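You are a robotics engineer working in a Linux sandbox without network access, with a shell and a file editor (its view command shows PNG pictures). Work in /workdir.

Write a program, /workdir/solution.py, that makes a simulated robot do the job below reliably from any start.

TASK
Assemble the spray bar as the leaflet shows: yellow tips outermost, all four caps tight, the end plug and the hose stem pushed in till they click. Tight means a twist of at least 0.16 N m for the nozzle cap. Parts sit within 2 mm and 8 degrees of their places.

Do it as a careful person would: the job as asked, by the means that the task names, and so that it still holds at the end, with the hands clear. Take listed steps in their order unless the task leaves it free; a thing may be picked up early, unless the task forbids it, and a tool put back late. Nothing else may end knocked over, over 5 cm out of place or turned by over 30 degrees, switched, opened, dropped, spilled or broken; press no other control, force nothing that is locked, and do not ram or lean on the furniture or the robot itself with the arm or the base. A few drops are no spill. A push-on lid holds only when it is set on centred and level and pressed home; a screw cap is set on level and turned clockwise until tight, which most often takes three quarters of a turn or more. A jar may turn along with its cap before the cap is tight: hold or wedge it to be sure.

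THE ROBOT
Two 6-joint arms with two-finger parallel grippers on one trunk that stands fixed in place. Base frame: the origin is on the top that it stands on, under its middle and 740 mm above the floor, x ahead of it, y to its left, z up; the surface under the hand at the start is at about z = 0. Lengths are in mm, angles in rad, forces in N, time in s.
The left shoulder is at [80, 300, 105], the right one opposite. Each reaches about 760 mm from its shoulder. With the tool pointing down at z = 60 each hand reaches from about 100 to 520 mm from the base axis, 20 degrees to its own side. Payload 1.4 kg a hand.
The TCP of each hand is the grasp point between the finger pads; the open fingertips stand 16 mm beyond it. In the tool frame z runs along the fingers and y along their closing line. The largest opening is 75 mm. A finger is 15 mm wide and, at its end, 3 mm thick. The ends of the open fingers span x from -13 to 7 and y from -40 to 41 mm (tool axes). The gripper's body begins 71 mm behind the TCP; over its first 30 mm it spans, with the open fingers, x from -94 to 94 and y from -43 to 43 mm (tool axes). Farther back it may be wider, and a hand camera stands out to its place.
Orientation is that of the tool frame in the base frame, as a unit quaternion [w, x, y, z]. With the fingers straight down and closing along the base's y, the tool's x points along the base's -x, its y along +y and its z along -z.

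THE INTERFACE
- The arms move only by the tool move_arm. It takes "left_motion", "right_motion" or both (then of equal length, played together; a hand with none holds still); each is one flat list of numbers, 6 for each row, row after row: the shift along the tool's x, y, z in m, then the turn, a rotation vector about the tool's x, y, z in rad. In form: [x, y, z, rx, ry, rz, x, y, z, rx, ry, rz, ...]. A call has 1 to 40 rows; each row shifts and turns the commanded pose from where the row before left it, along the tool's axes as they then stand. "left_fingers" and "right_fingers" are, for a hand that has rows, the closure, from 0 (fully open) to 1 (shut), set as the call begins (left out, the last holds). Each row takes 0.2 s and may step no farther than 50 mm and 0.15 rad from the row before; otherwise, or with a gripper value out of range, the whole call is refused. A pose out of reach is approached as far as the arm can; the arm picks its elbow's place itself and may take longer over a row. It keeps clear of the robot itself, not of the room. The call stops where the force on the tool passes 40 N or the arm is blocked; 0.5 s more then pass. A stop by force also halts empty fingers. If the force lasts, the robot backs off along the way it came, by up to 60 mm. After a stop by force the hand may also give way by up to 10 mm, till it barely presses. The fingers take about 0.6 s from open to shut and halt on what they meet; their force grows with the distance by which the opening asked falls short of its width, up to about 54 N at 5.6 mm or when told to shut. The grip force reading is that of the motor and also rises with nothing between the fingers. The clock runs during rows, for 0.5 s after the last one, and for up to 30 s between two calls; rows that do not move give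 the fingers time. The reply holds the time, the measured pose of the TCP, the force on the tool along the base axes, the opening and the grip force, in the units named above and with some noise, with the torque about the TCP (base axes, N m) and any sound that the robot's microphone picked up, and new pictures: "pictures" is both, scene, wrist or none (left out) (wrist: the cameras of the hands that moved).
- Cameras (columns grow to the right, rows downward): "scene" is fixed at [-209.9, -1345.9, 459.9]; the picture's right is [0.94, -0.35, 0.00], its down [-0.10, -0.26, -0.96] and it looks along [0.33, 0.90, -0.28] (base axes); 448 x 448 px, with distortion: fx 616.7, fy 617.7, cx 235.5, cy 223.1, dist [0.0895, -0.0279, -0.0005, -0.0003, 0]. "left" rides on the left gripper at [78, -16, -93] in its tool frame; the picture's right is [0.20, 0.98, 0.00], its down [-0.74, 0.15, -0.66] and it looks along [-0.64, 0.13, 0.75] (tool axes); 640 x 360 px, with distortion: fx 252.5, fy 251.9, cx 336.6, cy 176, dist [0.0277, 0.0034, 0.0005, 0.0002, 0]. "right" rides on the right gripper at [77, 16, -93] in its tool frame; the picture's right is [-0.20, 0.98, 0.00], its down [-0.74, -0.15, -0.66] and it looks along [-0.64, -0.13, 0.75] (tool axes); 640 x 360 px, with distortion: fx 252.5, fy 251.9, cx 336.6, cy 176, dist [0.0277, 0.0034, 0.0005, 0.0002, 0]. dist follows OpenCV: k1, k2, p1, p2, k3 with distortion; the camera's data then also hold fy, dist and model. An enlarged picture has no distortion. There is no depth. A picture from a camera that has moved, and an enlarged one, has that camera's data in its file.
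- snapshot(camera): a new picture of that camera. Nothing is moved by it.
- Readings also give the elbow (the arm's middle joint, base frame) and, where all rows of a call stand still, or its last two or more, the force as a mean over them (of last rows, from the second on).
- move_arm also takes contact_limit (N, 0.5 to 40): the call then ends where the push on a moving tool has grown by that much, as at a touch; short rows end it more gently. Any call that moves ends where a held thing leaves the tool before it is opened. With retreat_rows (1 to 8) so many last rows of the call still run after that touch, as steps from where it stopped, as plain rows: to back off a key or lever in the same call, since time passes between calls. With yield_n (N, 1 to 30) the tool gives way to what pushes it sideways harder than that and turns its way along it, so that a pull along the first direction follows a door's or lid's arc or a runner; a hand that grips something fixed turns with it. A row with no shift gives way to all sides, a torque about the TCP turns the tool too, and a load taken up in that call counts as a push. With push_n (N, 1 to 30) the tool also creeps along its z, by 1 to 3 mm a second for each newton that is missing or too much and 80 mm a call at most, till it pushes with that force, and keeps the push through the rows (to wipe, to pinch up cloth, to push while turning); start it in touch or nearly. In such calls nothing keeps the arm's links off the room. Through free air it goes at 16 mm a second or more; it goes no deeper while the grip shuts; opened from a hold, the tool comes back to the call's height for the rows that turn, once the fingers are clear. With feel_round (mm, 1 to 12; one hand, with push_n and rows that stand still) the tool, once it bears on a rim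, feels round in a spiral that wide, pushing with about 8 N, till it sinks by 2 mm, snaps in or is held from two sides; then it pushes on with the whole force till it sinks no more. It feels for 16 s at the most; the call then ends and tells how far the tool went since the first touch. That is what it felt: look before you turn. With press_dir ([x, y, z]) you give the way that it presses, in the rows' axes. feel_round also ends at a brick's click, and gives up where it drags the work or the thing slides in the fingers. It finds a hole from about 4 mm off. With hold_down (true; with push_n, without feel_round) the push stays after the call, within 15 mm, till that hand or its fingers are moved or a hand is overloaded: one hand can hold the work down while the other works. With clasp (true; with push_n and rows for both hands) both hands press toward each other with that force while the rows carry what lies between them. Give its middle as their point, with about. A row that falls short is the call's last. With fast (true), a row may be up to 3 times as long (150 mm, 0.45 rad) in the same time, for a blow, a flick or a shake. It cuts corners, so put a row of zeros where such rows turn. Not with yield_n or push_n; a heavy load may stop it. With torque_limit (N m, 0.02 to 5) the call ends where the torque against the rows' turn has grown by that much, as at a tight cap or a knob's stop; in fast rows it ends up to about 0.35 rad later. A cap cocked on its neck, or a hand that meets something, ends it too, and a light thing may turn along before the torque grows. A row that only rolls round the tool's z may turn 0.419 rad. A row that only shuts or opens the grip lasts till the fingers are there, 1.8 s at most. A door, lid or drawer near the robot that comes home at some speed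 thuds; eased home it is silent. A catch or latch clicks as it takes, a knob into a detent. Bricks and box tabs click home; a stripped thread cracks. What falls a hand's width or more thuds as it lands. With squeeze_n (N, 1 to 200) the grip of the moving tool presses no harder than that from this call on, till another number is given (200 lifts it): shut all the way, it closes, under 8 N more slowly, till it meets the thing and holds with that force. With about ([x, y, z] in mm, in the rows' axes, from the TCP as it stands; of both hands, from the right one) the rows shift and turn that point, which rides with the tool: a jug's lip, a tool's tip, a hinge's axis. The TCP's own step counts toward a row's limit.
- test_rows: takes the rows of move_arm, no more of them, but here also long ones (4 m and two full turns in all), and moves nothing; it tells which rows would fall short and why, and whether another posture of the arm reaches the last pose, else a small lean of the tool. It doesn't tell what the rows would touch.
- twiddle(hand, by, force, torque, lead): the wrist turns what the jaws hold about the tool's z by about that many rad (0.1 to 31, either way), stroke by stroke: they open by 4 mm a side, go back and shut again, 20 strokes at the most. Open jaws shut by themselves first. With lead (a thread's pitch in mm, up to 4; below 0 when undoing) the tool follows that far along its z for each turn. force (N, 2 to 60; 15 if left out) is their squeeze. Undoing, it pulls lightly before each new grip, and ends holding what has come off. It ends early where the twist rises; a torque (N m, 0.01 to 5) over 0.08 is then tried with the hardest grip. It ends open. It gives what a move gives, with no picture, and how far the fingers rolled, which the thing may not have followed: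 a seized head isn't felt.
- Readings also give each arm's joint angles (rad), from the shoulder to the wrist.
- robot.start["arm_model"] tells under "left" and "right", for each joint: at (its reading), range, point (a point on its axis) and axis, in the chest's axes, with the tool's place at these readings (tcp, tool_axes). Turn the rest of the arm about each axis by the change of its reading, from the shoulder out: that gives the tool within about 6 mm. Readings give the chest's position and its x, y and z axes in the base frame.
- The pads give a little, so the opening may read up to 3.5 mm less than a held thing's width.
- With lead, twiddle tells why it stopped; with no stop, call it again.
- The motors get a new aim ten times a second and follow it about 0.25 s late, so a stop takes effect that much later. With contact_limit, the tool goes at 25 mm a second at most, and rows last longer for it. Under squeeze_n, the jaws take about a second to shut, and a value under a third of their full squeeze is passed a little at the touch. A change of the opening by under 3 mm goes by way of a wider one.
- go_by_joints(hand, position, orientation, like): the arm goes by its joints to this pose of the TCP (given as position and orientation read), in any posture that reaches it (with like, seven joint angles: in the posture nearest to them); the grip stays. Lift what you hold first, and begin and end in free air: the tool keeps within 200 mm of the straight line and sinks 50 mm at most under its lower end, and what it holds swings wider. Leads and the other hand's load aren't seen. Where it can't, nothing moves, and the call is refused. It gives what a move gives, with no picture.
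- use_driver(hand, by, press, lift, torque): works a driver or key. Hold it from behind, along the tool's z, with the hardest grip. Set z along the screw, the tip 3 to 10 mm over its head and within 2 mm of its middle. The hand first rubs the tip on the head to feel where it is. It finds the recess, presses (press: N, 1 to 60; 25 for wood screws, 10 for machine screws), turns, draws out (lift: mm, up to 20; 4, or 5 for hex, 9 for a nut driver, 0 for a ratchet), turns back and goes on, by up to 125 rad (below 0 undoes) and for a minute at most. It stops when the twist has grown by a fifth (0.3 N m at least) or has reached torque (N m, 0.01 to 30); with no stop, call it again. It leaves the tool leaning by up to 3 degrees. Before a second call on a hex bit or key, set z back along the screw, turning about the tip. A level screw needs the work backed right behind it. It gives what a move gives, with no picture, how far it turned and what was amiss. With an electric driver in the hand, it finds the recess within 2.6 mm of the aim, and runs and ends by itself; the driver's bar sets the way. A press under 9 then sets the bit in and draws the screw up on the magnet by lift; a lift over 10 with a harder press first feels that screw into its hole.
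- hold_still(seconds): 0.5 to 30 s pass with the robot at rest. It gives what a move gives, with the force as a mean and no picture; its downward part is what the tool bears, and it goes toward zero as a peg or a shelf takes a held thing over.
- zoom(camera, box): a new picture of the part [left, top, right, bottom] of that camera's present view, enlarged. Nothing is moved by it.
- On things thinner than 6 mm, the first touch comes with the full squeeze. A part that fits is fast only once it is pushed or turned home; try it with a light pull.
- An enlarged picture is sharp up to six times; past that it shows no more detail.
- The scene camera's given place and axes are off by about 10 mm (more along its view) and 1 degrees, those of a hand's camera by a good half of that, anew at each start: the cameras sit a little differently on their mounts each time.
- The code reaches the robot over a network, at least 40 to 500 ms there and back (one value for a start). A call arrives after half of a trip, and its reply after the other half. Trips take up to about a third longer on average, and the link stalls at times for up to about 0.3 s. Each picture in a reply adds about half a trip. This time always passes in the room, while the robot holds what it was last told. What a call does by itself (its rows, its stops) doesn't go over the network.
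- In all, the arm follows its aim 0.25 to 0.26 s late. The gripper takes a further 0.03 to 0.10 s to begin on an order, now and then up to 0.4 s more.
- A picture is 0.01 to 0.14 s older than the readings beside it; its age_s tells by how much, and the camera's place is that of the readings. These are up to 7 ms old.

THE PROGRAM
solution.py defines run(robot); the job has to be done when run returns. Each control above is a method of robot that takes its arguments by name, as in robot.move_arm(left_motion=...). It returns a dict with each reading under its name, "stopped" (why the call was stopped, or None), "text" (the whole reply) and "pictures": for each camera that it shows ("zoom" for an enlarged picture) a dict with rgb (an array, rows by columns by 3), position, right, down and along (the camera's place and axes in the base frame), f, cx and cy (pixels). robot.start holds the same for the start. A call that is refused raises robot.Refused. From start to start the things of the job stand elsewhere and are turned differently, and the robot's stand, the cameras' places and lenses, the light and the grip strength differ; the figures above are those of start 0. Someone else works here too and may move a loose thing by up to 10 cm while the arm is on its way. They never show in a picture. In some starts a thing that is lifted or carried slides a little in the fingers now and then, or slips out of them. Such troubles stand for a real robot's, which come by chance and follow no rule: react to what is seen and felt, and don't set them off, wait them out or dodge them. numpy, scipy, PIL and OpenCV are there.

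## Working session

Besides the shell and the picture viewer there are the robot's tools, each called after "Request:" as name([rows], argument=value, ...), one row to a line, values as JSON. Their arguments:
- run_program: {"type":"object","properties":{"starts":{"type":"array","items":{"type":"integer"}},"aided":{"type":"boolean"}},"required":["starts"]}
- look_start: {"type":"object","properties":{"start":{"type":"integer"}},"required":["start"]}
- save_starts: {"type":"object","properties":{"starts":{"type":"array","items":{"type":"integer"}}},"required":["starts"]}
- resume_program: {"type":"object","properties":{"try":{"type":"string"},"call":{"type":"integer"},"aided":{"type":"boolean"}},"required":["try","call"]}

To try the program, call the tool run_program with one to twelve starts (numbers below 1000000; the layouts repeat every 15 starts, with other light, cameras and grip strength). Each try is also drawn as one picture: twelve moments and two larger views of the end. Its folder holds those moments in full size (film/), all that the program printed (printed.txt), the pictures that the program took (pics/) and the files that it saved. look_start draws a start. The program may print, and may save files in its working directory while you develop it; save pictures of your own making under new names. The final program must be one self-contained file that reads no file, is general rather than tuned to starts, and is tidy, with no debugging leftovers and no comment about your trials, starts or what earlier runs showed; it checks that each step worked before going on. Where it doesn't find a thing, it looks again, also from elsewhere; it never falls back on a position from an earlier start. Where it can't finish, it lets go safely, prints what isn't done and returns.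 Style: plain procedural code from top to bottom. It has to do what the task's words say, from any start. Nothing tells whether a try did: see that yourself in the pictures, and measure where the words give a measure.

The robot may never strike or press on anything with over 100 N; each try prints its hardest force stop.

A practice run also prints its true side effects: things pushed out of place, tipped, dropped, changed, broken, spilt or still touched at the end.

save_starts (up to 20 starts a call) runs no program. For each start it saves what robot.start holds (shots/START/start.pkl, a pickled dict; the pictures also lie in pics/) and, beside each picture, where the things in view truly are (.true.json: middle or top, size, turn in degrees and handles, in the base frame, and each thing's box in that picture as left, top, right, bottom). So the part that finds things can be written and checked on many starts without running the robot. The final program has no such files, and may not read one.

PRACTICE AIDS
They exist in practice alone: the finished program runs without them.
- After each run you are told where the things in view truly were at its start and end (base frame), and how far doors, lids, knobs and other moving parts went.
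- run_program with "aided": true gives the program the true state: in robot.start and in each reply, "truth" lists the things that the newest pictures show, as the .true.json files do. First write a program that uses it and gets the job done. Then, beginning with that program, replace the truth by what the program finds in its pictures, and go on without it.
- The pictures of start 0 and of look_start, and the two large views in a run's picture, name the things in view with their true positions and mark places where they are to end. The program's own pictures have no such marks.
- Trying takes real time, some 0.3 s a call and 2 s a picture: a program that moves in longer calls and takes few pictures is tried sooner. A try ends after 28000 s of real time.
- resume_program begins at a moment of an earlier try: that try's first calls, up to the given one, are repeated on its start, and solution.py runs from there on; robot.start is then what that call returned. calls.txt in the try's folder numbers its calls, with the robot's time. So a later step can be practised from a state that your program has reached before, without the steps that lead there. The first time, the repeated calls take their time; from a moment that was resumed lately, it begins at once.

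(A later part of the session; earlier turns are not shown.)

```bash
cd /workdir; ls; ls src dev runs; wc -l src/*.py dev/*.py; cat runs/010_start7/notes.txt; echo ------; cat runs/010_start10/notes.txt; ls runs/010_start7
```

```text
dev
pics
runs
shots
solution.py
src
start0
dev:
an1.py
an2.py
base.py
build.sh
e1.py
e2.py
lib.py
logger.py
mont.py
truthpose.py
vis0.py

runs:
002_start7
003_start7
004_start7
005_start7
006_start0
007_start0
007_start1
007_start2
007_start3
007_start4
007_start5
007_start6
007_start7
008_start10
008_start11
008_start12
008_start13
008_start14
008_start8
008_start9
009_start7
010_start10
010_start7

src:
10_geometry.py
20_shapes.py
30_pictures.py
35_spots.py
40_calibration.py
45_map.py
50_motion.py
55_room.py
60_survey.py
62_find.py
65_identify.py
70_plan.py
75_handle.py
  109 src/10_geometry.py
   65 src/20_shapes.py
  149 src/30_pictures.py
   40 src/35_spots.py
   55 src/40_calibration.py
  136 src/45_map.py
   97 src/50_motion.py
  126 src/55_room.py
   57 src/60_survey.py
   94 src/62_find.py
  100 src/65_identify.py
  125 src/70_plan.py
  157 src/75_handle.py
   10 dev/an1.py
   28 dev/an2.py
   72 dev/base.py
   32 dev/e1.py
   36 dev/e2.py
  101 dev/lib.py
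   31 dev/logger.py
    8 dev/mont.py
    8 dev/truthpose.py
   28 dev/vis0.py
 1664 total
20 green [265.58 -57.83  26.94] 14
20 red [ 285.46 -121.43   11.04] 13
20 red [239.7  107.66  11.91] 12
20 green [114.52  49.35  26.85] 10
20 orange [231.3  262.31   9.7 ] 10
20 green [454.7  -78.38  25.89] 10
20 yellow [  53.14 -149.52   11.79] 9
20 green [ 119.42 -109.29   27.33] 8
20 yellow [ 421.32 -230.32    9.99] 7
20 blue [ 500.31 -275.41    9.89] 5
20 black [155.74 -36.58  11.  ] 9.999653
20 black [ 497.74 -406.58   11.  ] 9.968904
20 black [ 275.74 -376.58   11.  ] 9.968808
20 black [449.74 285.42  11.  ] 9.867918
20 filter [114.52  49.35   0.  ] {'cost': np.float64(3.9422135375010603), 'hand': 'right', 'spin': np.float64(6.021385919380436), 'lean': 0.15} 2 9.4
22  examined [-1.85  2.64  2.32] 0.9999825475476611
24   pick miss [-1.12  0.69 -0.88]
26   pick miss [ 0.1  -0.55 -0.94]
28   at grip [-0.07 -0.27  0.04] None [1.1, -0.6, 0.1]
29   gripped 15.9 26.8
32   held [-1.64  0.94 -0.9 ] [ 0.07 -0.64  0.5 ] 1.0 31
32   goal [330.2  -17.64  54.98] 0.92 35 [0.03 0.03 0.44]
32   aside [ 1.3  -0.73  0.  ] gap 21.0 askew 0.8
34   held [-0.47  0.01  0.21] [ 0.11 -0.67  0.98] 1.0 31
34   goal [329.76 -18.24  55.08] 0.91 29 [0.03 0.03 0.35]
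34   aside [0.99 0.41 0.  ] gap 4.7 askew 0.6
36   held [-0.35  0.    0.28] [ 0.08 -0.39  2.19] 1.0 30
36   goal [329.83 -17.7   55.23] 0.91 29 [0.03 0.03 0.36]
36   aside [0.19 0.56 0.  ] gap 6.0 askew 0.6
38   held [-0.21  0.01  0.12] [ 0.03 -0.31 -1.15] 1.0 31
38   goal [330.06 -17.97  55.34] 0.87 27 [0.03 0.03 0.38]
38   aside [-0.47  0.02  0.  ] gap 3.8 askew 0.3
40   held [-0.24  0.01  0.22] [ 0.06 -0.27 -0.77] 1.0 31
40   goal [329.8  -18.13  55.22] 0.91 29 [0.03 0.03 0.38]
40   aside [-0.13 -0.39  0.  ] gap 4.7 askew 0.1
42   held [-0.05  0.06 -0.  ] [ 0.13 -0.08 -1.23] 1.0 31
42   goal [330.04 -17.89  54.95] 0.88 28 [0.03 0.03 0.39]
42   aside [-0.32  1.58  0.  ] gap 6.1 askew 0.4
43   push 9.1 [ 0.9  -0.18 -9.68] None [1.0, 3.0, 1.0] [2.23, 1.9, 1.39] []
44   push 20.0 [  0.8   -0.65 -27.88] None [1.2, 1.7, 1.0] [3.38, 2.82, 2.57] []
45   push 3 [  0.9   -0.75 -28.38] None [4.1, 3.3, 4.3] [3.2, 3.31, 4.71] []
46   held [ 0.44  0.09 -0.62] [ 0.09  0.11 -0.8 ] 1.0 31
46   goal [330.04 -17.89  54.95] 0.0 0 [1000. 1000. 1000.]
49   after True [-0.61 -0.53  1.62] [([340.0, -21.0, 69.0], 0, -102.0)]
49 filter [ 119.42 -109.29    0.  ] {'cost': np.float64(3.556096428824322), 'hand': 'right', 'spin': np.float64(0.7853981633974483), 'lean': 0.15} 1 8.6
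51  examined [-2.27  0.21 54.51] -0.9999868912344048
51 filter [454.7  -78.38   0.  ] {'cost': np.float64(3.29084768420401), 'hand': 'right', 'spin': np.float64(1.3089969389957472), 'lean': 0.15} 1 5.7
53  examined [-1.45  0.91 56.56] -0.9999825433691037
53 tip [ 421.32 -230.32    0.  ] {'cost': np.float64(3.234529860706544), 'hand': 'right', 'spin': np.float64(4.974188368183839), 'lean': 0.15} 2 2.8
55  examined [ 1.2  -0.37 -1.72] 0.9999897407322074
57   pick miss [-1.05  0.8  -0.37]
59   pick miss [0.93 0.25 1.1 ]
61   at grip [ 0.95 -0.2   0.93] None [-0.4, 0.2, 0.5]
62   gripped 15.9 27.4
66   held [-2.13  0.3  -0.88] [-0.51  0.9   0.32] 1.0 33
66   goal [331.44 -20.27  80.05] 0.81 67 [0.03 0.03 0.35]
66   aside [-0.45 -0.27  0.  ] gap 20.1 askew 1.0
68   held [ 0.3   0.08 -0.42] [-0.1  -0.27  0.87] 1.0 34
68   goal [330.45 -19.41  77.65] 0.94 47 [0.02 0.03 0.36]
68   aside [ 0.97 -1.53  0.  ] gap 5.4 askew 0.2
70   held [-0.05  0.03 -0.07] [ 0.06 -0.43 -0.42] 1.0 34
70   goal [330.47 -19.15  77.88] 0.89 48 [0.02 0.03 0.35]
70   aside [0.06 0.35 0.  ] gap 5.6 askew 0.4
71   push 8.6 [ 0.21  0.42 -8.  ] None [1.2, 2.4, 0.7] [1.66, 1.76, 1.44] []
72   push 3.0 [  0.01   0.28 -11.58] None [1.6, 1.4, 1.3] [2.33, 2.32, 1.37] []
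73   push 3 [  0.11   0.48 -11.87] None [0.8, 2.0, 2.1] [2.44, 2.22, 2.24] []
74   held [-0.21 -0.08  0.28] [-0.03  0.1  -0.77] 1.0 34
74   goal [330.19 -18.55  76.94] 0.82 27 [0.02 0.03 0.65]
74   seated [0.03 0.46 0.42]
77   after True [-0.17 -0.25  0.38] [([341.0, -21.0, 89.0], 0, -85.0)]
77 no plan [239.7  107.66   0.  ]
77 no plan [  53.14 -149.52    0.  ]
------
20 green [265.48 -87.74  26.88] 14
20 green [273.89  55.09  27.1 ] 13
20 yellow [266.55 257.03  10.87] 12
20 red [ 391.24 -176.82    9.6 ] 12
20 orange [283.16 330.18  10.43] 11
20 yellow [120.47  -6.5   11.44] 10
20 green [222.81 347.69  26.6 ] 10
20 green [ 163.96 -164.54   26.95] 9
20 red [414.95 144.58  10.47] 8
20 blue [ 519.44 -219.61    9.7 ] 8
20 black [201.4  421.69  11.  ] 10.0
20 black [ 323.4  -328.31   11.  ] 10.0
20 black [423.4  209.69  11.  ] 9.92906
20 black [425.4   -8.31  11.  ] 9.693225
20 filter [222.81 347.69   0.  ] {'cost': np.float64(3.6435529696269047), 'hand': 'left', 'spin': np.float64(5.759586531581287), 'lean': 0.15} 3 4.9
22  examined [-1.18  0.69  2.6 ] 0.9999773657726521
24   pick miss [ 0.13 -0.39 -0.2 ]
26   at grip [-0.17  0.75  0.1 ] None [1.0, 0.5, 0.7]
27   gripped 16.6 30.3
30   held [-1.12 -0.26 -0.26] [ 0.28 -0.77 -0.14] 1.0 32
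30   goal [344.59 155.    53.63] 1.0 37 [0.03 0.03 0.42]
30   aside [ 0.43 -1.47  0.  ] gap 19.7 askew 1.1
32   held [-0.33  0.15  0.2 ] [ 0.21 -0.44  0.22] 1.0 32
32   goal [344.26 155.03  53.76] 1.0 30 [0.03 0.03 0.35]
32   aside [1.17 1.12 0.  ] gap 8.3 askew 1.1
34   held [-0.16  0.08  0.1 ] [ 0.14 -0.16 -0.73] 1.0 32
34   goal [344.21 155.07  53.61] 1.0 31 [0.03 0.03 0.35]
34   aside [-0.05  0.67  0.  ] gap 4.3 askew 0.1
36   held [-0.19  0.05  0.14] [ 0.06 -0.18 -0.31] 1.0 32
36   goal [344.04 155.19  53.83] 1.0 31 [0.03 0.03 0.34]
36   aside [ 0.73 -0.76  0.  ] gap 4.2 askew 0.4
38   held [ 0.01  0.04 -0.04] [ 0.09 -0.03  0.11] 1.0 32
38   goal [344.18 155.02  53.62] 1.0 31 [0.03 0.03 0.35]
38   aside [-1.89 -0.11  0.  ] gap 3.9 askew 0.6
40   held [-0.1   0.01  0.11] [-0.02 -0.03 -0.75] 1.0 32
40   goal [344.25 155.06  53.83] 1.0 32 [0.03 0.03 0.35]
40   aside [ 1.57 -0.66  0.  ] gap 5.8 askew 0.3
41   push 8.8 [-1.17  0.63 -7.32] None [0.2, -1.5, 2.0] [1.44, -1.13, 2.31] []
42   push 20.0 [ -1.82   0.36 -26.64] None [0.7, 0.2, 4.1] [1.57, -1.22, 3.62] []
43   push 3 [ -1.92   0.37 -26.82] None [1.0, -0.7, 3.9] [1.33, -1.59, 4.75] []
44   held [ 0.19  0.01 -0.26] [ 0.04  0.08 -0.36] 1.0 32
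44   goal [344.25 155.06  53.83] 0.0 0 [1000. 1000. 1000.]
47   after True [-1.44 -0.13  2.77] [([340.0, 157.0, 69.0], 0, -26.0)]
47 filter [ 163.96 -164.54    0.  ] {'cost': np.float64(3.5289338708151665), 'hand': 'right', 'spin': np.float64(0.0), 'lean': 0.15} 0 6.8
50  examined [-1.58  0.95 56.18] -0.9999848049846378
50 filter [265.48 -87.74   0.  ] {'cost': np.float64(3.175004578424665), 'hand': 'right', 'spin': np.float64(0.0), 'lean': 0.15} 0 8.6
52  examined [-1.32  1.82 55.79] -0.9999839163275305
52 tip [266.55 257.03   0.  ] {'cost': np.float64(2.9471214587075787), 'hand': 'left', 'spin': np.float64(0.2617993877991494), 'lean': 0.15} 3 3.6
55  examined [ 2.08  1.36 -1.45] 0.9999867930103449
57   pick miss [-1.07  0.11 -0.25]
59   pick miss [0.67 0.05 0.36]
61   at grip [ 0.93 -0.46  0.68] None [1.0, -0.6, 0.4]
62   gripped 10.9 27.2
65   held [0.1  0.22 0.52] [-0.08 -0.65 -1.21] 1.0 26
65   goal [342.82 155.28  80.75] 0.76 63 [0.03 0.03 0.34]
65   aside [1.11 0.16 0.  ] gap 15.7 askew 0.8
67   held [ 0.05 -0.04 -0.24] [-0.15 -0.51 -1.67] 1.0 26
67   goal [344.91 154.9   77.33] 0.83 49 [0.02 0.03 0.39]
67   aside [-2.08 -0.64  0.  ] gap 10.5 askew 1.1
69   held [ 0.05 -0.05 -0.16] [-0.09 -0.36  0.94] 1.0 26
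69   goal [345.02 155.26  77.22] 0.89 49 [0.02 0.03 0.36]
69   aside [-0.13 -0.55  0.  ] gap 6.0 askew 0.5
71   held [-0.   -0.01 -0.14] [ 0.02 -0.41 -0.32] 1.0 26
71   goal [345.08 154.92  77.32] 0.86 48 [0.02 0.03 0.36]
71   aside [0.76 0.61 0.  ] gap 5.7 askew 0.4
73   held [ 0.03 -0.01 -0.04] [-0.02  0.04 -0.94] 1.0 26
73   goal [344.92 154.96  77.19] 0.9 48 [0.02 0.03 0.35]
73   aside [-0.11  0.2   0.  ] gap 5.1 askew 0.1
74   push 8.1 [ 0.13  0.53 -8.91] None [-0.8, -0.7, 0.8] [-0.31, -0.17, 0.8] []
75   push 3.0 [ -0.26   0.23 -10.91] None [-0.1, 0.0, 1.3] [-1.08, 0.28, 1.76] []
76   push 3 [ -0.16   0.23 -11.  ] None [0.8, -1.0, 4.2] [2.13, -1.36, 4.12] []
77   held [-0.03  0.04  0.09] [0.02 0.32 1.11] 1.0 26
77   goal [344.77 155.11  76.54] 0.8 30 [0.02 0.02 0.51]
77   seated [0.06 0.43 0.48]
80   after True [-0.16  0.44  0.73] [([340.0, 158.0, 89.0], 0, -8.0)]
80 no plan [ 391.24 -176.82    0.  ]
80 no plan [414.95 144.58   0.  ]
calls.txt
dbg_001_022_examine.jpg
dbg_002_024_refit.jpg
dbg_003_026_refit.jpg
dbg_004_028_refit.jpg
dbg_005_032_held.jpg
dbg_006_032_goal.jpg
dbg_007_034_held.jpg
dbg_008_034_goal.jpg
dbg_009_036_held.jpg
dbg_010_036_goal.jpg
dbg_011_038_held.jpg
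dbg_012_038_goal.jpg
dbg_013_040_held.jpg
dbg_014_040_goal.jpg
dbg_015_042_held.jpg
dbg_016_042_goal.jpg
dbg_017_046_held.jpg
dbg_018_046_goal.jpg
dbg_019_049_refit.jpg
dbg_020_051_examine.jpg
dbg_021_053_examine.jpg
dbg_022_055_examine.jpg
dbg_023_057_refit.jpg
dbg_024_059_refit.jpg
dbg_025_061_refit.jpg
dbg_026_066_held.jpg
dbg_027_066_goal.jpg
dbg_028_068_held.jpg
dbg_029_068_goal.jpg
dbg_030_070_held.jpg
dbg_031_070_goal.jpg
dbg_032_074_held.jpg
dbg_033_074_goal.jpg
dbg_034_077_refit.jpg
film
film.png
job.pkl
log.pkl
notes.txt
pics
printed.txt
solution.py
```

```bash
cd /workdir; cat src/10_geometry.py src/20_shapes.py src/30_pictures.py
```

```text
import cv2
import numpy as np
from scipy import ndimage
from scipy.spatial.transform import Rotation

# ---------------------------------------------------------------- geometry
# Lengths are in mm, angles in rad. A pose is a pair (position, 3 x 3 matrix of axes).

SIDE = {'left': 1, 'right': -1}
UP = np.array([0., 0., 1.])
DOWN = np.diag([-1., 1., -1.])
HALF = np.pi / 2
JOINT_LOW = np.array([-2.583, -1.536, 0.035, -1.536, 0.035, -2.059])
JOINT_HIGH = np.array([2.583, 2.059, 3.054, 1.536, 3.107, 2.059])
UPPER_ARM, FOREARM, WRIST, HAND = 264.07, np.array([-60., 0., 245.]), 74., np.array([44., 0., 166.3])


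def turn(vector):
    return cv2.Rodrigues(np.array(vector, float))[0]


def turn_vector(matrix):
    return Rotation.from_matrix(matrix).as_rotvec()


def rot_x(a):
    c, s = np.cos(a), np.sin(a)
    return np.array([[1, 0, 0], [0, c, -s], [0, s, c]])


def rot_y(a):
    c, s = np.cos(a), np.sin(a)
    return np.array([[c, 0, s], [0, 1, 0], [-s, 0, c]])


def rot_z(a):
    c, s = np.cos(a), np.sin(a)
    return np.array([[c, -s, 0], [s, c, 0], [0, 0, 1]])


def norm(v):
    return float(np.linalg.norm(v))


def unit(v):
    return np.array(v, float) / norm(v)


def wrap(a, period=2 * np.pi):
    return (a + period / 2) % period - period / 2


def angle_between(a, b):
    return float(np.arccos(np.clip(unit(a) @ unit(b), -1, 1)))


def tool_axes(yaw, lean=0.):
    """Fingers down, the camera looking toward yaw; lean swings the fingertips that way."""
    return rot_z(yaw) @ rot_y(-lean) @ DOWN


def arm_foot(hand):
    return np.array([60., 300. * SIDE[hand], 105.])


def arm_chain(hand, q):
    """Shoulder, elbow, the two wrist joints, the TCP and the tool's axes at the joint angles q."""
    swing, pitch = rot_z(q[0]), q[1] + q[2] + q[3]
    shoulder = arm_foot(hand) + swing @ [20., 0., 0.]
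    elbow = shoulder + swing @ rot_y(q[1]) @ [0., 0., UPPER_ARM]
    wrist = elbow + swing @ rot_y(q[1] + q[2]) @ FOREARM
    neck = wrist + swing @ rot_y(pitch) @ [0., 0., WRIST]
    axes = swing @ rot_y(pitch) @ rot_x(q[4] - HALF) @ rot_z(q[5])
    return shoulder, elbow, wrist, neck, neck + axes @ HAND, axes


def forward(hand, q):
    return arm_chain(hand, q)[4:]


def inverse(hand, position, axes, margin=0.):
    """Joint angles of a pose, or None if it is out of reach or within margin of a joint's end."""
    neck = position - axes @ HAND - arm_foot(hand)
    swing = np.arctan2(neck[1], neck[0])
    m = rot_z(-swing) @ axes
    pitch = np.arctan2(m[0, 2], m[2, 2]) % (2 * np.pi)
    out = np.hypot(neck[0], neck[1]) - 20 - WRIST * np.sin(pitch)
    high = neck[2] - WRIST * np.cos(pitch)
    fore = norm(FOREARM)
    k = (out * out + high * high - UPPER_ARM ** 2 - fore ** 2) / (2 * UPPER_ARM * fore)
    if abs(k) > 1:
        return None
    bend = np.arccos(k)
    q1 = np.arctan2(out, high) - np.arctan2(fore * np.sin(bend), UPPER_ARM + fore * k)
    q2 = bend + np.arctan2(-FOREARM[0], FOREARM[2])
    q = np.array([swing, q1, q2, pitch - q1 - q2, HALF - np.arcsin(np.clip(m[1, 2], -1, 1)),
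                  np.arctan2(m[1, 0], m[1, 1])])
    return q if np.all(q > JOINT_LOW + margin) and np.all(q < JOINT_HIGH - margin) else None


def mirrored(q):
    return np.array([-q[0], q[1], q[2], q[3], np.pi - q[4], -q[5]])


def read_pose(reply, hand):
    w, x, y, z = reply[hand + '_orientation']
    return np.array(reply[hand + '_position'], float), Rotation.from_quat([x, y, z, w]).as_matrix()




# ---------------------------------------------------------------- shapes
# A shape is a list of convex pieces, each a cloud of points; z runs along the part's axis.

def round_piece(*rings, sides=40, phase=0.):
    a = phase + np.arange(sides) * 2 * np.pi / sides
    return np.vstack([np.c_[r * np.cos(a), r * np.sin(a), np.full(sides, float(z))] for r, z in rings])


def box_piece(x, y, z):
    return np.array([[a, b, c] for a in x for b in y for c in z], float)


FINGER = ((16., 5.4, -6.25, 2.8), (-12.9, 7., -28.2, 6.7), (-58., 8., -51., 24.5))  # z, front, back, thickness


def finger_shape(opening):
    cuts = [np.array([(front, 0, z), (back, 0, z), (front, thick, z), (back, 2.8, z)]) + [0, opening / 2, 0]
            for z, front, back, thick in FINGER]
    return [np.vstack(cuts[k:k + 2]) * [1, side, 1] for k in (0, 1) for side in (-1, 1)]


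def hexagon(low, high):
    return round_piece((10.9, low), (11.45, low + 0.5), (11.45, high - 0.5), (10.9, high), sides=6, phase=HALF)


# Each part's origin is the middle of the end that goes in first.
FILTER_BODY = round_piece((4.3, 0), (5.15, 0.9), (5.15, 23))
FILTER_RING = round_piece((8.4, 23), (8.75, 23.4), (8.75, 29.6), (8.4, 30))
SHAPE = {
    'filter': [FILTER_BODY, FILTER_RING],
    'tip': [round_piece((2.6, 0), (3.45, 0.85), (3.45, 6)), round_piece((8.4, 6), (8.75, 6.4), (8.75, 8.4), (8.4, 8.8)),
            round_piece((6, 8.8), (6, 19.7), (4.7, 21))],
    'cap': [round_piece((14.6, 0), (15, 0.4), (15, 21.4), (14.4, 22)), box_piece((14, 21), (-2, 2), (3, 19)),
            box_piece((-21, -14), (-2, 2), (3, 19))],
    'plug': [round_piece((3.9, 0), (5, 1.1), (5, 13)), hexagon(13, 33)],
    'stem': [round_piece((4.9, 0), (6, 1.1), (6, 13)), hexagon(13, 33), round_piece((5.2, 33), (5.5, 44), (4.5, 51))]}
SOCKET = [round_piece((11, 0), (11.55, -0.55), (11.55, -8)), round_piece((11.35, -8), (11.35, -24))]
PORT = [round_piece((11.2, 0), (11.2, -5))]
CAP_HOLE = [round_piece((6.7, 22), (6.7, 21.9))]
KIND = {'green': 'filter', 'red': 'tip', 'yellow': 'tip', 'black': 'cap', 'orange': 'plug', 'blue': 'stem'}
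LENGTH = {'filter': 30., 'tip': 21., 'cap': 22., 'plug': 33., 'stem': 51.}
LYING_TILT = {'filter': 1.41, 'tip': 1.82, 'cap': HALF, 'plug': HALF, 'stem': HALF}

# The bar's frame: the origin on the table under its middle, y toward the orange end.
SOCKET_PLACES = np.array([[0., y, 76.5] for y in (-117, -39, 39, 117)])
PORT_PLACES = {'blue': np.array([0., -165.5, 40.]), 'orange': np.array([0., 165.5, 40.])}


def layers_of(colour):
    """The outlines that a part of that colour is known by."""
    if colour == 'green':
        return [([FILTER_RING], 'green', 0, 30)]
    if colour == 'black':
        return [(SHAPE['cap'], 'black', 0, 22), (CAP_HOLE, 'black', 0, 22)]
    return [(SHAPE[KIND[colour]], colour, 0, 51)]


def placed(shape, position, axes):
    return [piece @ axes.T + position for piece in shape]


def middle_of(part):
    return part['position'] + part['axes'][:, 2] * LENGTH[part['kind']] / 2
# ---------------------------------------------------------------- pictures

def white_of(rgb):
    """The colour of the grey table top, which fills most of a wrist picture."""
    pixels = rgb.reshape(-1, 3)[::11].astype(np.float32)
    bright = pixels.mean(1)
    grey = (bright > np.percentile(bright, 45)) & (np.ptp(pixels, axis=1) < 0.25 * bright)
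    return np.median(pixels[grey if grey.sum() > 100 else slice(None)], 0)


def project(view, points):
    d = (np.asarray(points, float) - view['place']) @ view['axes']
    x = d[..., :2] / np.maximum(d[..., 2:], 1.)
    r2 = np.minimum((x * x).sum(-1, keepdims=True), 6.)
    k = view['dist']
    tangential = 2 * x * (x @ [k[3], k[2]])[..., None] + r2 * [k[3], k[2]]
    return (x * (1 + k[0] * r2 + k[1] * r2 * r2) + tangential) * view['f'] + view['centre']


def sight(view, pixel):
    """The direction, in the camera's axes and with z = 1, that a pixel looks in."""
    k = np.array([[view['f'][0], 0, view['centre'][0]], [0, view['f'][1], view['centre'][1]], [0, 0, 1]])
    return np.r_[cv2.undistortPoints(np.array(pixel, float).reshape(1, 1, 2), k, view['dist']).ravel(), 1.]


def on_level(view, pixel, z):
    ray = view['axes'] @ sight(view, pixel)
    return view['place'] + ray * (z - view['place'][2]) / min(ray[2], -1e-3)


def sample(image, pixels):
    return ndimage.map_coordinates(image, [pixels[..., 1], pixels[..., 0]], order=1, mode='nearest')


def in_picture(view, pixels, border=2):
    rows, columns = view['rgb'].shape[:2]
    return np.all((pixels > border) & (pixels < [columns - 1 - border, rows - 1 - border]), -1)


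TINT = {'green': (-.5, 1, -.5), 'red': (1, -.5, -.5), 'yellow': (.5, .5, -1), 'brass': (1, 0, -1),
        'orange': (1, 0, -1), 'blue': (-1, 0, 1)}


def tint(view, colour):
    """An image that is high where that colour is and flat over greys; for black, high where it is dark and dull."""
    if colour not in view['cache']:
        rgb = cv2.GaussianBlur(view['rgb'], (0, 0), 0.7)
        view['cache'][colour] = rgb @ np.float32(TINT[colour]) if colour in TINT else rgb.min(2) - 2 * rgb.max(2)
    return view['cache'][colour]


def inside_hull(hull, pixels, margin):
    edge = np.roll(hull, -1, 0) - hull
    normal = np.c_[edge[:, 1], -edge[:, 0]] / np.maximum(np.linalg.norm(edge, axis=1, keepdims=True), 1e-9)
    return (pixels @ normal.T - (hull * normal).sum(1)).max(1) < margin


def hull_of(view, points):
    pixels = project(view, points)
    order = cv2.convexHull(pixels.astype(np.float32), returnPoints=False).ravel()
    return order, pixels[order]


def outline(view, shape, position, axes, hiding=(), spacing=None):
    """Points along the silhouette of a shape (in its own frame) and their outward normals in the picture."""
    hulls = [hull_of(view, piece @ axes.T + position) for piece in shape]
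    covers = [hull_of(view, piece)[1] for piece in hiding]
    spacing = spacing or max(1.5, np.ptp(np.vstack([h for _, h in hulls]), axis=0).max() / 35)
    points, normals = [], []
    for i, (piece, (order, hull)) in enumerate(zip(shape, hulls)):
        edge = np.roll(hull, -1, 0) - hull
        length = np.maximum(np.linalg.norm(edge, axis=1), 1e-9)
        ends = np.cumsum(length)
        along = np.arange(spacing / 2, ends[-1], spacing)
        k = np.searchsorted(ends, along)
        share = ((along - ends[k] + length[k]) / length[k])[:, None]
        point = piece[order][k] * (1 - share) + np.roll(piece[order], -1, 0)[k] * share
        pixel = hull[k] + edge[k] * share
        keep = in_picture(view, pixel)
        for j, (_, other) in enumerate(hulls):
            if j != i:
                keep &= ~inside_hull(other, pixel, 0.5 * spacing)
        for cover in covers:
            keep &= ~inside_hull(cover, pixel, view['f'][0] / 130)
        points.append(point[keep])
        normals.append((np.c_[edge[:, 1], -edge[:, 0]] / length[:, None])[k][keep])
    return np.vstack(points), np.vstack(normals)


def find_edges(image, pixels, normals, reach):
    """Along each normal, the offset of the steepest fall of the image, and that fall."""
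    step = max(0.5, reach / 20)
    offsets = np.arange(-reach - step, reach + 1.5 * step, step)
    profile = sample(image, pixels[:, None] + normals[:, None] * offsets[:, None])
    fall = ndimage.gaussian_filter1d(profile, max(0.6, 0.6 / step), axis=1, order=1, mode='nearest') / -step
    weighted = fall * np.exp(-0.5 * (offsets / reach) ** 2)
    k = weighted[:, 1:-1].argmax(1) + 1
    rows = np.arange(len(k))
    a, b, c = fall[rows, k - 1], fall[rows, k], fall[rows, k + 1]
    fine = np.clip(0.5 * (a - c) / np.minimum(a - 2 * b + c, -1e-9), -0.5, 0.5)
    return offsets[k] + fine * step, b


def fit_shape(view, layers, position, axes, shift_sd, turn_sd, reach=3., hiding=(), prior=None):
    """Move a pose until its outlines lie on the picture's edges.

    layers holds (shape, colour, lowest z, highest z of the outline to use). shift_sd (base axes) and turn_sd (the part's axes) tell how far the
    pose may stray from prior. Returns the pose, the share of the outline that lies on an edge, the length
    of outline seen (mm) and the information matrix of the position."""
    start, start_axes = prior or (position, axes)
    position, axes = np.array(position, float), np.array(axes, float)
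    scale = view['f'][0] / max((position - view['place']) @ view['axes'][:, 2], 30.)
    weight = 1 / np.r_[np.broadcast_to(shift_sd, 3), np.broadcast_to(turn_sd, 3)] ** 2
    noise = max(0.25, 0.08 * scale)
    result = dict(position=position, axes=axes, match=0., seen=0., info=np.zeros((3, 3)))
    for shrink in (1., 0.7, 0.45, 0.3, 0.2, 0.15):
        span = max(reach * shrink * scale, 0.7 * scale, 2.)
        points, normals, offsets, falls = [], [], [], []
        for shape, colour, low, high in layers:
            point, normal = outline(view, shape, position, axes, hiding)
            within = (point[:, 2] >= low) & (point[:, 2] <= high)
            point, normal = point[within], normal[within]
            if len(point):
                offset, fall = find_edges(tint(view, colour), project(view, point @ axes.T + position), normal, span)
                points.append(point), normals.append(normal), offsets.append(offset)
                falls.append(np.clip(fall / max(np.percentile(fall, 70), 0.004) * 3, 0, 1) ** 2 * (fall > 0.002))
        if sum(map(len, points)) < 8:
            return result
        points, normals, offsets, falls = map(np.concatenate, (points, normals, offsets, falls))
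        pixels = project(view, points @ axes.T + position)
        moved = [points @ axes.T + position + 0.01 * e for e in np.eye(3)]
        moved += [points @ (axes @ turn(1e-3 * e)).T + position for e in np.eye(3)]
        slope = np.stack([((project(view, m) - pixels) * normals).sum(1) for m in moved], 1) / ([0.01] * 3 + [1e-3] * 3)
        strayed = np.r_[position - start, turn_vector(start_axes.T @ axes)]
        change, tolerance = np.zeros(6), max(span / 3, 2.5 * noise)
        for _ in range(4):
            miss = offsets - slope @ change
            trust = falls / (1 + (miss / tolerance) ** 2) ** 2 / noise ** 2 * min(1., 30 / len(miss))
            info = slope.T @ (slope * trust[:, None])
            change = np.linalg.solve(info + np.diag(weight), slope.T @ (trust * offsets) - weight * strayed)
            tolerance = max(0.6 * tolerance, 2.5 * noise)
        position, axes = position + change[:3], axes @ turn(change[3:])
    good = (np.abs(offsets - slope @ change) < max(0.8, 0.3 * scale)) & (falls > 0.3)
    steps = np.linalg.norm(np.diff(pixels, axis=0), axis=1)
    turning = info[:3, 3:] @ np.linalg.solve(info[3:, 3:] + np.diag(weight[3:]), info[3:, :3])
    return dict(position=position, axes=axes, match=float(good.mean()), seen=good.sum() * np.median(steps) / scale,
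                info=info[:3, :3] - turning, miss=float(np.sqrt(np.mean((offsets - slope @ change)[good] ** 2)) / scale) if good.any() else 9.)
```

```bash
cd /workdir; cat src/35_spots.py src/40_calibration.py src/45_map.py src/50_motion.py
```

```text
def colour_masks(view):
    if 'masks' not in view['cache']:
        hue, full, bright = cv2.split(cv2.cvtColor(cv2.GaussianBlur(view['rgb'], (0, 0), 0.6), cv2.COLOR_RGB2HSV))
        lit = bright > 0.1
        view['cache']['masks'] = {
            'green': lit & (hue > 100) & (hue < 170) & (full > 0.3),
            'red': lit & ((hue > 340) | (hue < 10)) & (full > 0.45),
            'orange': lit & (hue >= 10) & (hue < 26) & (full > 0.55),
            'gold': (bright > 0.2) & (hue >= 26) & (hue < 62) & (full > 0.4),
            'blue': lit & (hue > 205) & (hue < 240) & (full > 0.5)}
        view['cache']['hue'], view['cache']['full'] = hue, full
    return view['cache']['masks']


def colour_blobs(view):
    """Patches of the parts' colours: colour, middle (pixels), area (pixels), outline, whether wholly in view."""
    found = []
    for colour, mask in colour_masks(view).items():
        for contour in cv2.findContours(mask.astype(np.uint8), cv2.RETR_EXTERNAL, cv2.CHAIN_APPROX_NONE)[0]:
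            if len(contour) < 12:
                continue
            left, top, wide, high = cv2.boundingRect(contour)
            window = (slice(top, top + high), slice(left, left + wide))
            filled = np.zeros((high, wide), np.uint8)
            cv2.drawContours(filled, [contour], -1, 1, -1, offset=(-left, -top))
            own = (filled > 0) & mask[window]
            hue, full = np.median(view['cache']['hue'][window][own]), np.percentile(view['cache']['full'][window][own], 70)
            name = colour if colour != 'gold' else 'yellow' if (hue - 41) / 5 + (full - 0.7) / 0.12 > 0 else 'brass'
            rows, columns = np.nonzero(filled)
            found.append(dict(colour=name, pixel=np.array([columns.mean() + left, rows.mean() + top]), area=len(rows), hue=hue, full=full,
                              contour=contour[:, 0].astype(float), whole=bool(in_picture(view, contour[:, 0], 0).all())))
    return found


def blob_size(view, blob, z):
    """The square root of a blob's area in mm, were it at height z."""
    ray = sight(view, blob['pixel'])
    return np.sqrt(blob['area']) * norm(on_level(view, blob['pixel'], z) - view['place']) / view['f'][0] / norm(ray) ** 1.5


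# ---------------------------------------------------------------- calibration
# The readings come from the motors. Per arm, these numbers turn them into the true pose of the hand:
# joint offsets (6), sag per N m of gravity (5), shift of the arm (3), its tilt (2), shift and turn of the
# camera on its mount (3 + 3).

CAMERA_PLACE = {'left': np.array([77.8, -16., -94.2]), 'right': np.array([76.7, 16., -91.4])}
ERROR_SD = np.r_[[0.009] * 3, [0.04] * 3, 0.0007, 0.0007, [0.005] * 3, 10., 4., 3., [0.006] * 2, [5.] * 3, [0.008] * 3]
SAG, SHIFT, TILT, MOUNT, MOUNT_TURN = slice(6, 11), slice(11, 14), slice(14, 16), slice(16, 19), slice(19, 22)


def camera_axes(hand):
    s = SIDE[hand]
    given = np.array([[0.203 * s, 0.979, 0.], [-0.7385, 0.153 * s, -0.657], [-0.643, 0.1335 * s, 0.754]])
    return Rotation.from_matrix(given.T).as_matrix()


def joint_lines(hand, q):
    """A point on each joint's axis, the axes, and the torque that gravity puts on each joint (N m)."""
    shoulder, elbow, wrist, neck, _, axes = arm_chain(hand, q)
    across = rot_z(q[0])[:, 1]
    points = np.array([arm_foot(hand), shoulder, elbow, wrist, neck, neck])
    lines = np.array([UP, across, across, across, rot_z(q[0]) @ rot_y(q[1] + q[2] + q[3])[:, 0], axes[:, 2]])
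    weights = np.array([12., 10., 4., 4., 8.])
    centres = np.array([(shoulder + elbow) / 2, (elbow + wrist) / 2, wrist, neck, neck + axes @ [10., 0., 60.]])
    torque = [lines[j] @ np.cross(weights[k:] @ (centres[k:] - points[j]), -UP) / 1000
              for j, k in enumerate((0, 0, 1, 3, 4, 4))]
    return points, lines, np.array(torque)


def true_hand(hand, errors, q):
    """The true pose of the hand at the read joint angles q."""
    position, axes = forward(hand, q + errors[:6] + np.r_[0, errors[SAG]] * joint_lines(hand, q)[2])
    tilt = turn(np.r_[errors[TILT], 0])
    return arm_foot(hand) + tilt @ (position - arm_foot(hand)) + errors[SHIFT], tilt @ axes


def true_camera(hand, errors, q):
    position, axes = true_hand(hand, errors, q)
    return position + axes @ (CAMERA_PLACE[hand] + errors[MOUNT]), axes @ turn(errors[MOUNT_TURN]) @ camera_axes(hand)


def camera_slopes(hand, q):
    """How the camera shifts and turns (two 3 x n matrices) with each of the arm's errors."""
    points, lines, torque = joint_lines(hand, q)
    position, axes = forward(hand, q)
    place = position + axes @ CAMERA_PLACE[hand]
    shift, spin = np.zeros((3, len(ERROR_SD))), np.zeros((3, len(ERROR_SD)))
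    shift[:, :6], spin[:, :6] = np.cross(lines, place - points).T, lines.T
    shift[:, SAG], spin[:, SAG] = shift[:, 1:6] * torque[1:], spin[:, 1:6] * torque[1:]
    shift[:, SHIFT] = np.eye(3)
    shift[:, TILT], spin[:, TILT] = np.cross(np.eye(3)[:2], place - arm_foot(hand)).T, np.eye(3)[:, :2]
    shift[:, MOUNT], spin[:, MOUNT_TURN] = axes, axes
    return shift, spin




# ---------------------------------------------------------------- the map
# Coloured patches seen from many sides give both the arms' errors and the places of things.

SPOT = {'green': (26., 10., 24.), 'red': (11.5, 10., 24.), 'yellow': (11.5, 10., 24.), 'orange': (11., 17., 34.),
        'blue': (11., 17., 38.), 'brass': (64.5, 17., 34.)}


def spots_of(view):
    """The blobs of a view that have the size of a part or a socket, each with the way the camera looks at it."""
    spots = []
    for blob in colour_blobs(view):
        height, least, most = SPOT[blob['colour']]
        ray = unit(sight(view, blob['pixel']))
        if blob['whole'] and (view['axes'] @ ray)[2] < -0.4 and least < blob_size(view, blob, height) < most:
            spots.append(dict(colour=blob['colour'], ray=ray, view=view, blob=blob))
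    return spots


def settle_views(errors, views):
    for view in views:
        view['place'], view['axes'] = true_camera(view['hand'], errors[view['hand']], view['q'])


def error_columns(hand):
    return slice(0, len(ERROR_SD)) if hand == 'left' else slice(len(ERROR_SD), 2 * len(ERROR_SD))


def riding_slope(view, point):
    """How a point that rides with the camera moves with the errors of both arms."""
    shift, spin = view['slopes']
    slope = np.zeros((3, 2 * len(ERROR_SD)))
    slope[:, error_columns(view['hand'])] = shift + np.cross(spin.T, point - view['place']).T
    return slope


def spot_place(spot):
    view = spot['view']
    ray = view['axes'] @ spot['ray']
    return view['place'] + ray * (SPOT[spot['colour']][0] - view['place'][2]) / ray[2]


def rough_errors(views, spots):
    """The errors that draw like-coloured spots of different views together."""
    errors = np.zeros(2 * len(ERROR_SD))
    weight = np.tile(1 / ERROR_SD ** 2, 2)
    pairs = np.array([[a['colour'] == b['colour'] and a['view'] is not b['view'] for a in spots] for b in spots])
    for tolerance in (25, 25, 18, 14, 10, 8, 6, 5, 4, 4):
        settle_views({hand: errors[error_columns(hand)] for hand in SIDE}, views)
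        places = np.array([spot_place(spot) for spot in spots])
        rays = places - [spot['view']['place'] for spot in spots]
        slopes = np.array([(np.eye(3) - np.outer(ray, UP) / ray[2])[:2] @ riding_slope(spot['view'], place)
                           for spot, place, ray in zip(spots, places, rays)])
        pull = pairs * np.exp(-0.5 * (np.linalg.norm(places[:, None] - places, axis=2) / tolerance) ** 2)
        total = np.sqrt(pull.sum(1) + 1)
        pull = pull / np.outer(total, total) / (0.3 * tolerance) ** 2
        net = np.diag(pull.sum(1)) - pull
        errors -= np.linalg.solve(sum(slopes[:, k].T @ net @ slopes[:, k] for k in (0, 1)) + np.diag(weight),
                                  sum(slopes[:, k].T @ net @ places[:, k] for k in (0, 1)) + weight * errors)
    return {hand: errors[error_columns(hand)] for hand in SIDE}


def gather(spots, reach=9.):
    """Groups of like-coloured spots that fall on one place, the best attested first."""
    places = np.array([spot_place(spot) for spot in spots])
    near = (np.linalg.norm(places[:, None] - places, axis=2) < reach) & [[a['colour'] == b['colour'] for a in spots] for b in spots]
    groups = []
    while near.any():
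        members = near[near.sum(1).argmax()].copy()
        groups.append([spot for spot, member in zip(spots, members) if member])
        near[members], near[:, members] = False, False
    return groups


def sighting(view, point, info):
    """A point as that view sees it: its place and its information matrix in the camera's axes."""
    return dict(hand=view['hand'], q=view['q'], slopes=view['slopes'], point=(point - view['place']) @ view['axes'],
                info=view['axes'].T @ info @ view['axes'])


def mark_of(group):
    """A landmark from a group of spots."""
    colour, sightings = group[0]['colour'], []
    for spot in group:
        place, view = spot_place(spot), spot['view']
        sd = np.hypot(0.6, 0.002 * norm(place - view['place'])) * (1 if colour in ('green', 'red', 'yellow') else 2.5)
        ray = view['axes'] @ spot['ray']
        sightings.append(sighting(view, place, (np.eye(3) - np.outer(ray, ray)) / sd ** 2))
    return dict(colour=colour, position=np.median([spot_place(spot) for spot in group], 0), height=SPOT[colour][0],
                height_sd=4. if colour == 'brass' else 1., sightings=sightings)


def adjust(job, rounds):
    """Improve the arms' errors and the landmarks together, from all sightings."""
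    size = 2 * len(ERROR_SD)
    for _ in range(rounds):
        errors = np.r_[job['errors']['left'], job['errors']['right']]
        weight = np.concatenate([1 / job['prior'][hand][1] ** 2 for hand in SIDE])
        normal, pull = np.diag(weight), weight * (np.concatenate([job['prior'][hand][0] for hand in SIDE]) - errors)
        cameras, steps = {}, []
        for mark in job['marks']:
            sink = (mark['height'] - mark['position'][2]) / mark['height_sd']
            own = np.diag([1e-4, 1e-4, 1 / mark['height_sd'] ** 2 / (1 + sink * sink / 9) ** 2 + 1e-4])
            own_pull, cross = own @ UP * sink * mark['height_sd'], np.zeros((size, 3))
            for seen in mark['sightings']:
                if id(seen['q']) not in cameras:
                    cameras[id(seen['q'])] = true_camera(seen['hand'], job['errors'][seen['hand']], seen['q'])
                place, axes = cameras[id(seen['q'])]
                miss, info = place + axes @ seen['point'] - mark['position'], axes @ seen['info'] @ axes.T
                info = info / (1 + miss @ info @ miss / 9) ** 2
                slope = riding_slope(dict(seen, place=place), mark['position'])
                normal, pull = normal + slope.T @ info @ slope, pull - slope.T @ info @ miss
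                own, own_pull, cross = own + info, own_pull + info @ miss, cross + slope.T @ info
            mark['spread'] = np.linalg.inv(own)
            normal, pull = normal - cross @ mark['spread'] @ cross.T, pull + cross @ mark['spread'] @ own_pull
            steps.append((own_pull, cross))
        change = np.linalg.solve(normal, pull)
        job['errors'] = {hand: (errors + change)[error_columns(hand)] for hand in SIDE}
        for mark, (own_pull, cross) in zip(job['marks'], steps):
            mark['position'] = mark['position'] + mark['spread'] @ (own_pull + cross.T @ change)


def measure_mount(job, hand, views):
    """Find the camera's true place on the hand from the outline of the open fingers, which all views share."""
    errors = job['errors'][hand]
    place, axes = CAMERA_PLACE[hand] + errors[MOUNT], turn(errors[MOUNT_TURN]) @ camera_axes(hand)
    steady = np.percentile([view['rgb'] for view in views if view['hand'] == hand], 75, axis=0).astype(np.float32)
    view = dict(views[0], rgb=steady, place=place, axes=axes, cache={})
    rail = [box_piece((-100, 12), (-90, 90), (-70, -45))]
    fit = fit_shape(view, [(finger_shape(75.), 'black', -45, 16)], np.zeros(3), np.eye(3), 4., 0.004, 8., rail)
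    if fit['match'] > 0.7:
        mean, sd = job['prior'][hand]
        mean[MOUNT], sd[MOUNT] = fit['axes'].T @ (place - fit['position']) - CAMERA_PLACE[hand], 0.5
        mean[MOUNT_TURN], sd[MOUNT_TURN] = turn_vector(fit['axes'].T @ turn(errors[MOUNT_TURN])), 0.003
    return fit['match']


# ---------------------------------------------------------------- moving and looking

def call(job, control, **arguments):
    job['reply'] = getattr(job['robot'], control)(**arguments)
    return job['reply']


def joints_now(job, hand):
    return inverse(hand, *read_pose(job['reply'], hand), -1.)


def hand_pose(job, hand):
    return true_hand(hand, job['errors'][hand], joints_now(job, hand))


def joints_for(job, hand, position, axes, margin=0.02):
    """The readings at which the hand truly has that pose, or None if it is out of reach."""
    errors = job['errors'][hand]
    level = turn(np.r_[errors[TILT], 0]).T
    q = inverse(hand, arm_foot(hand) + level @ (position - errors[SHIFT] - arm_foot(hand)), level @ axes, -0.2)
    if q is None:
        return None
    q = q - errors[:6]
    if np.any(q < JOINT_LOW + margin) or np.any(q > JOINT_HIGH - margin):
        return None
    return q - np.r_[0, errors[SAG]] * joint_lines(hand, q)[2]


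def rows_along(hand, path):
    poses = [forward(hand, q) for q in path]
    return np.array([np.r_[a[1].T @ (b[0] - a[0]) / 1000, turn_vector(a[1].T @ b[1])] for a, b in zip(poses, poses[1:])])


def sweep(hand, start, end, count=1):
    """Joint angles from start to end, easing in and out, in steps that make allowed rows."""
    while True:
        share = np.linspace(0, 1, count + 1)[:, None]
        path = start + (end - start) * (0.5 * share + 0.25 - 0.25 * np.cos(np.pi * share))
        rows = rows_along(hand, path)
        excess = max(np.linalg.norm(rows[:, :3], axis=1).max() / 0.045, np.linalg.norm(rows[:, 3:], axis=1).max() / 0.14)
        if excess <= 1:
            return list(path)
        count = max(count + 1, int(count * excess))


def play(job, paths, rest=2, pictures='none', **options):
    """Take each hand along its joint angles, then let it come to rest."""
    rows = {hand: np.vstack([rows_along(hand, path), np.zeros((rest, 6))]) for hand, path in paths.items()}
    count = max(map(len, rows.values()))
    for first in range(0, count, 40):
        motions = {hand + '_motion': np.vstack([r, np.zeros((count - len(r), 6))])[first:first + 40].ravel().tolist()
                   for hand, r in rows.items()}
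        reply = call(job, 'move_arm', pictures=pictures if first + 40 >= count else 'none', **motions, **options)
        if reply['stopped']:
            break
    return reply


def view_of(job, hand, picture, white=None):
    """A picture, white-balanced, with the true pose of the camera that took it."""
    given = Rotation.from_matrix(np.array([picture['right'], picture['down'], picture['along']], float).T).as_matrix()
    axes = given @ camera_axes(hand).T
    q = inverse(hand, np.array(picture['position'], float) - axes @ CAMERA_PLACE[hand], axes, -1.)
    white = white_of(picture['rgb']) if white is None else white
    view = dict(hand=hand, q=q, slopes=camera_slopes(hand, q), white=white, cache={},
                rgb=picture['rgb'].astype(np.float32) * np.float32(0.6 / white),
                f=np.array([picture['f'], picture.get('fy', picture['f'])], float),
                centre=np.array([picture['cx'], picture['cy']], float), dist=np.array(picture.get('dist', np.zeros(5)), float))
    settle_views(job['errors'], [view])
    return view


def mask_fingers(job, view, opening):
    """Note where in a wide view the hand itself is not in the way."""
    position, axes = true_hand(view['hand'], job['errors'][view['hand']], view['q'])
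    view['free'] = np.pad(np.ones((356, 636), np.uint8), 2)
    for piece in placed(finger_shape(opening) + [box_piece((-100, 12), (-75, 75), (-72, -52))], position, axes):
        hull = np.int32(hull_of(view, piece)[1])
        cv2.polylines(cv2.fillConvexPoly(view['free'], hull, 0), [hull], True, 0, 8)


def camera_now(job, hand):
    place, axes = true_camera(hand, job['errors'][hand], joints_now(job, hand))
    return dict(job['lens'][hand], place=place, axes=axes)


def close_up(job, hand, points, border=6.):
    """An enlarged view of these points, with a border in mm around them."""
    camera = camera_now(job, hand)
    pixels = project(camera, points)
    half = np.ptp(pixels, axis=0) / 2 + border * camera['f'][0] / norm(np.mean(points, 0) - camera['place'])
    half = np.clip(max(half[0], half[1] * 16 / 9), 54, 320) * np.array([1, 9 / 16])
    middle = np.clip((pixels.min(0) + pixels.max(0)) / 2, half, [640, 360] - half)
    reply = job['robot'].zoom(camera=hand, box=[int(round(v)) for v in np.r_[middle - half, middle + half]])
    return view_of(job, hand, reply['pictures']['zoom'], camera['white'])
```

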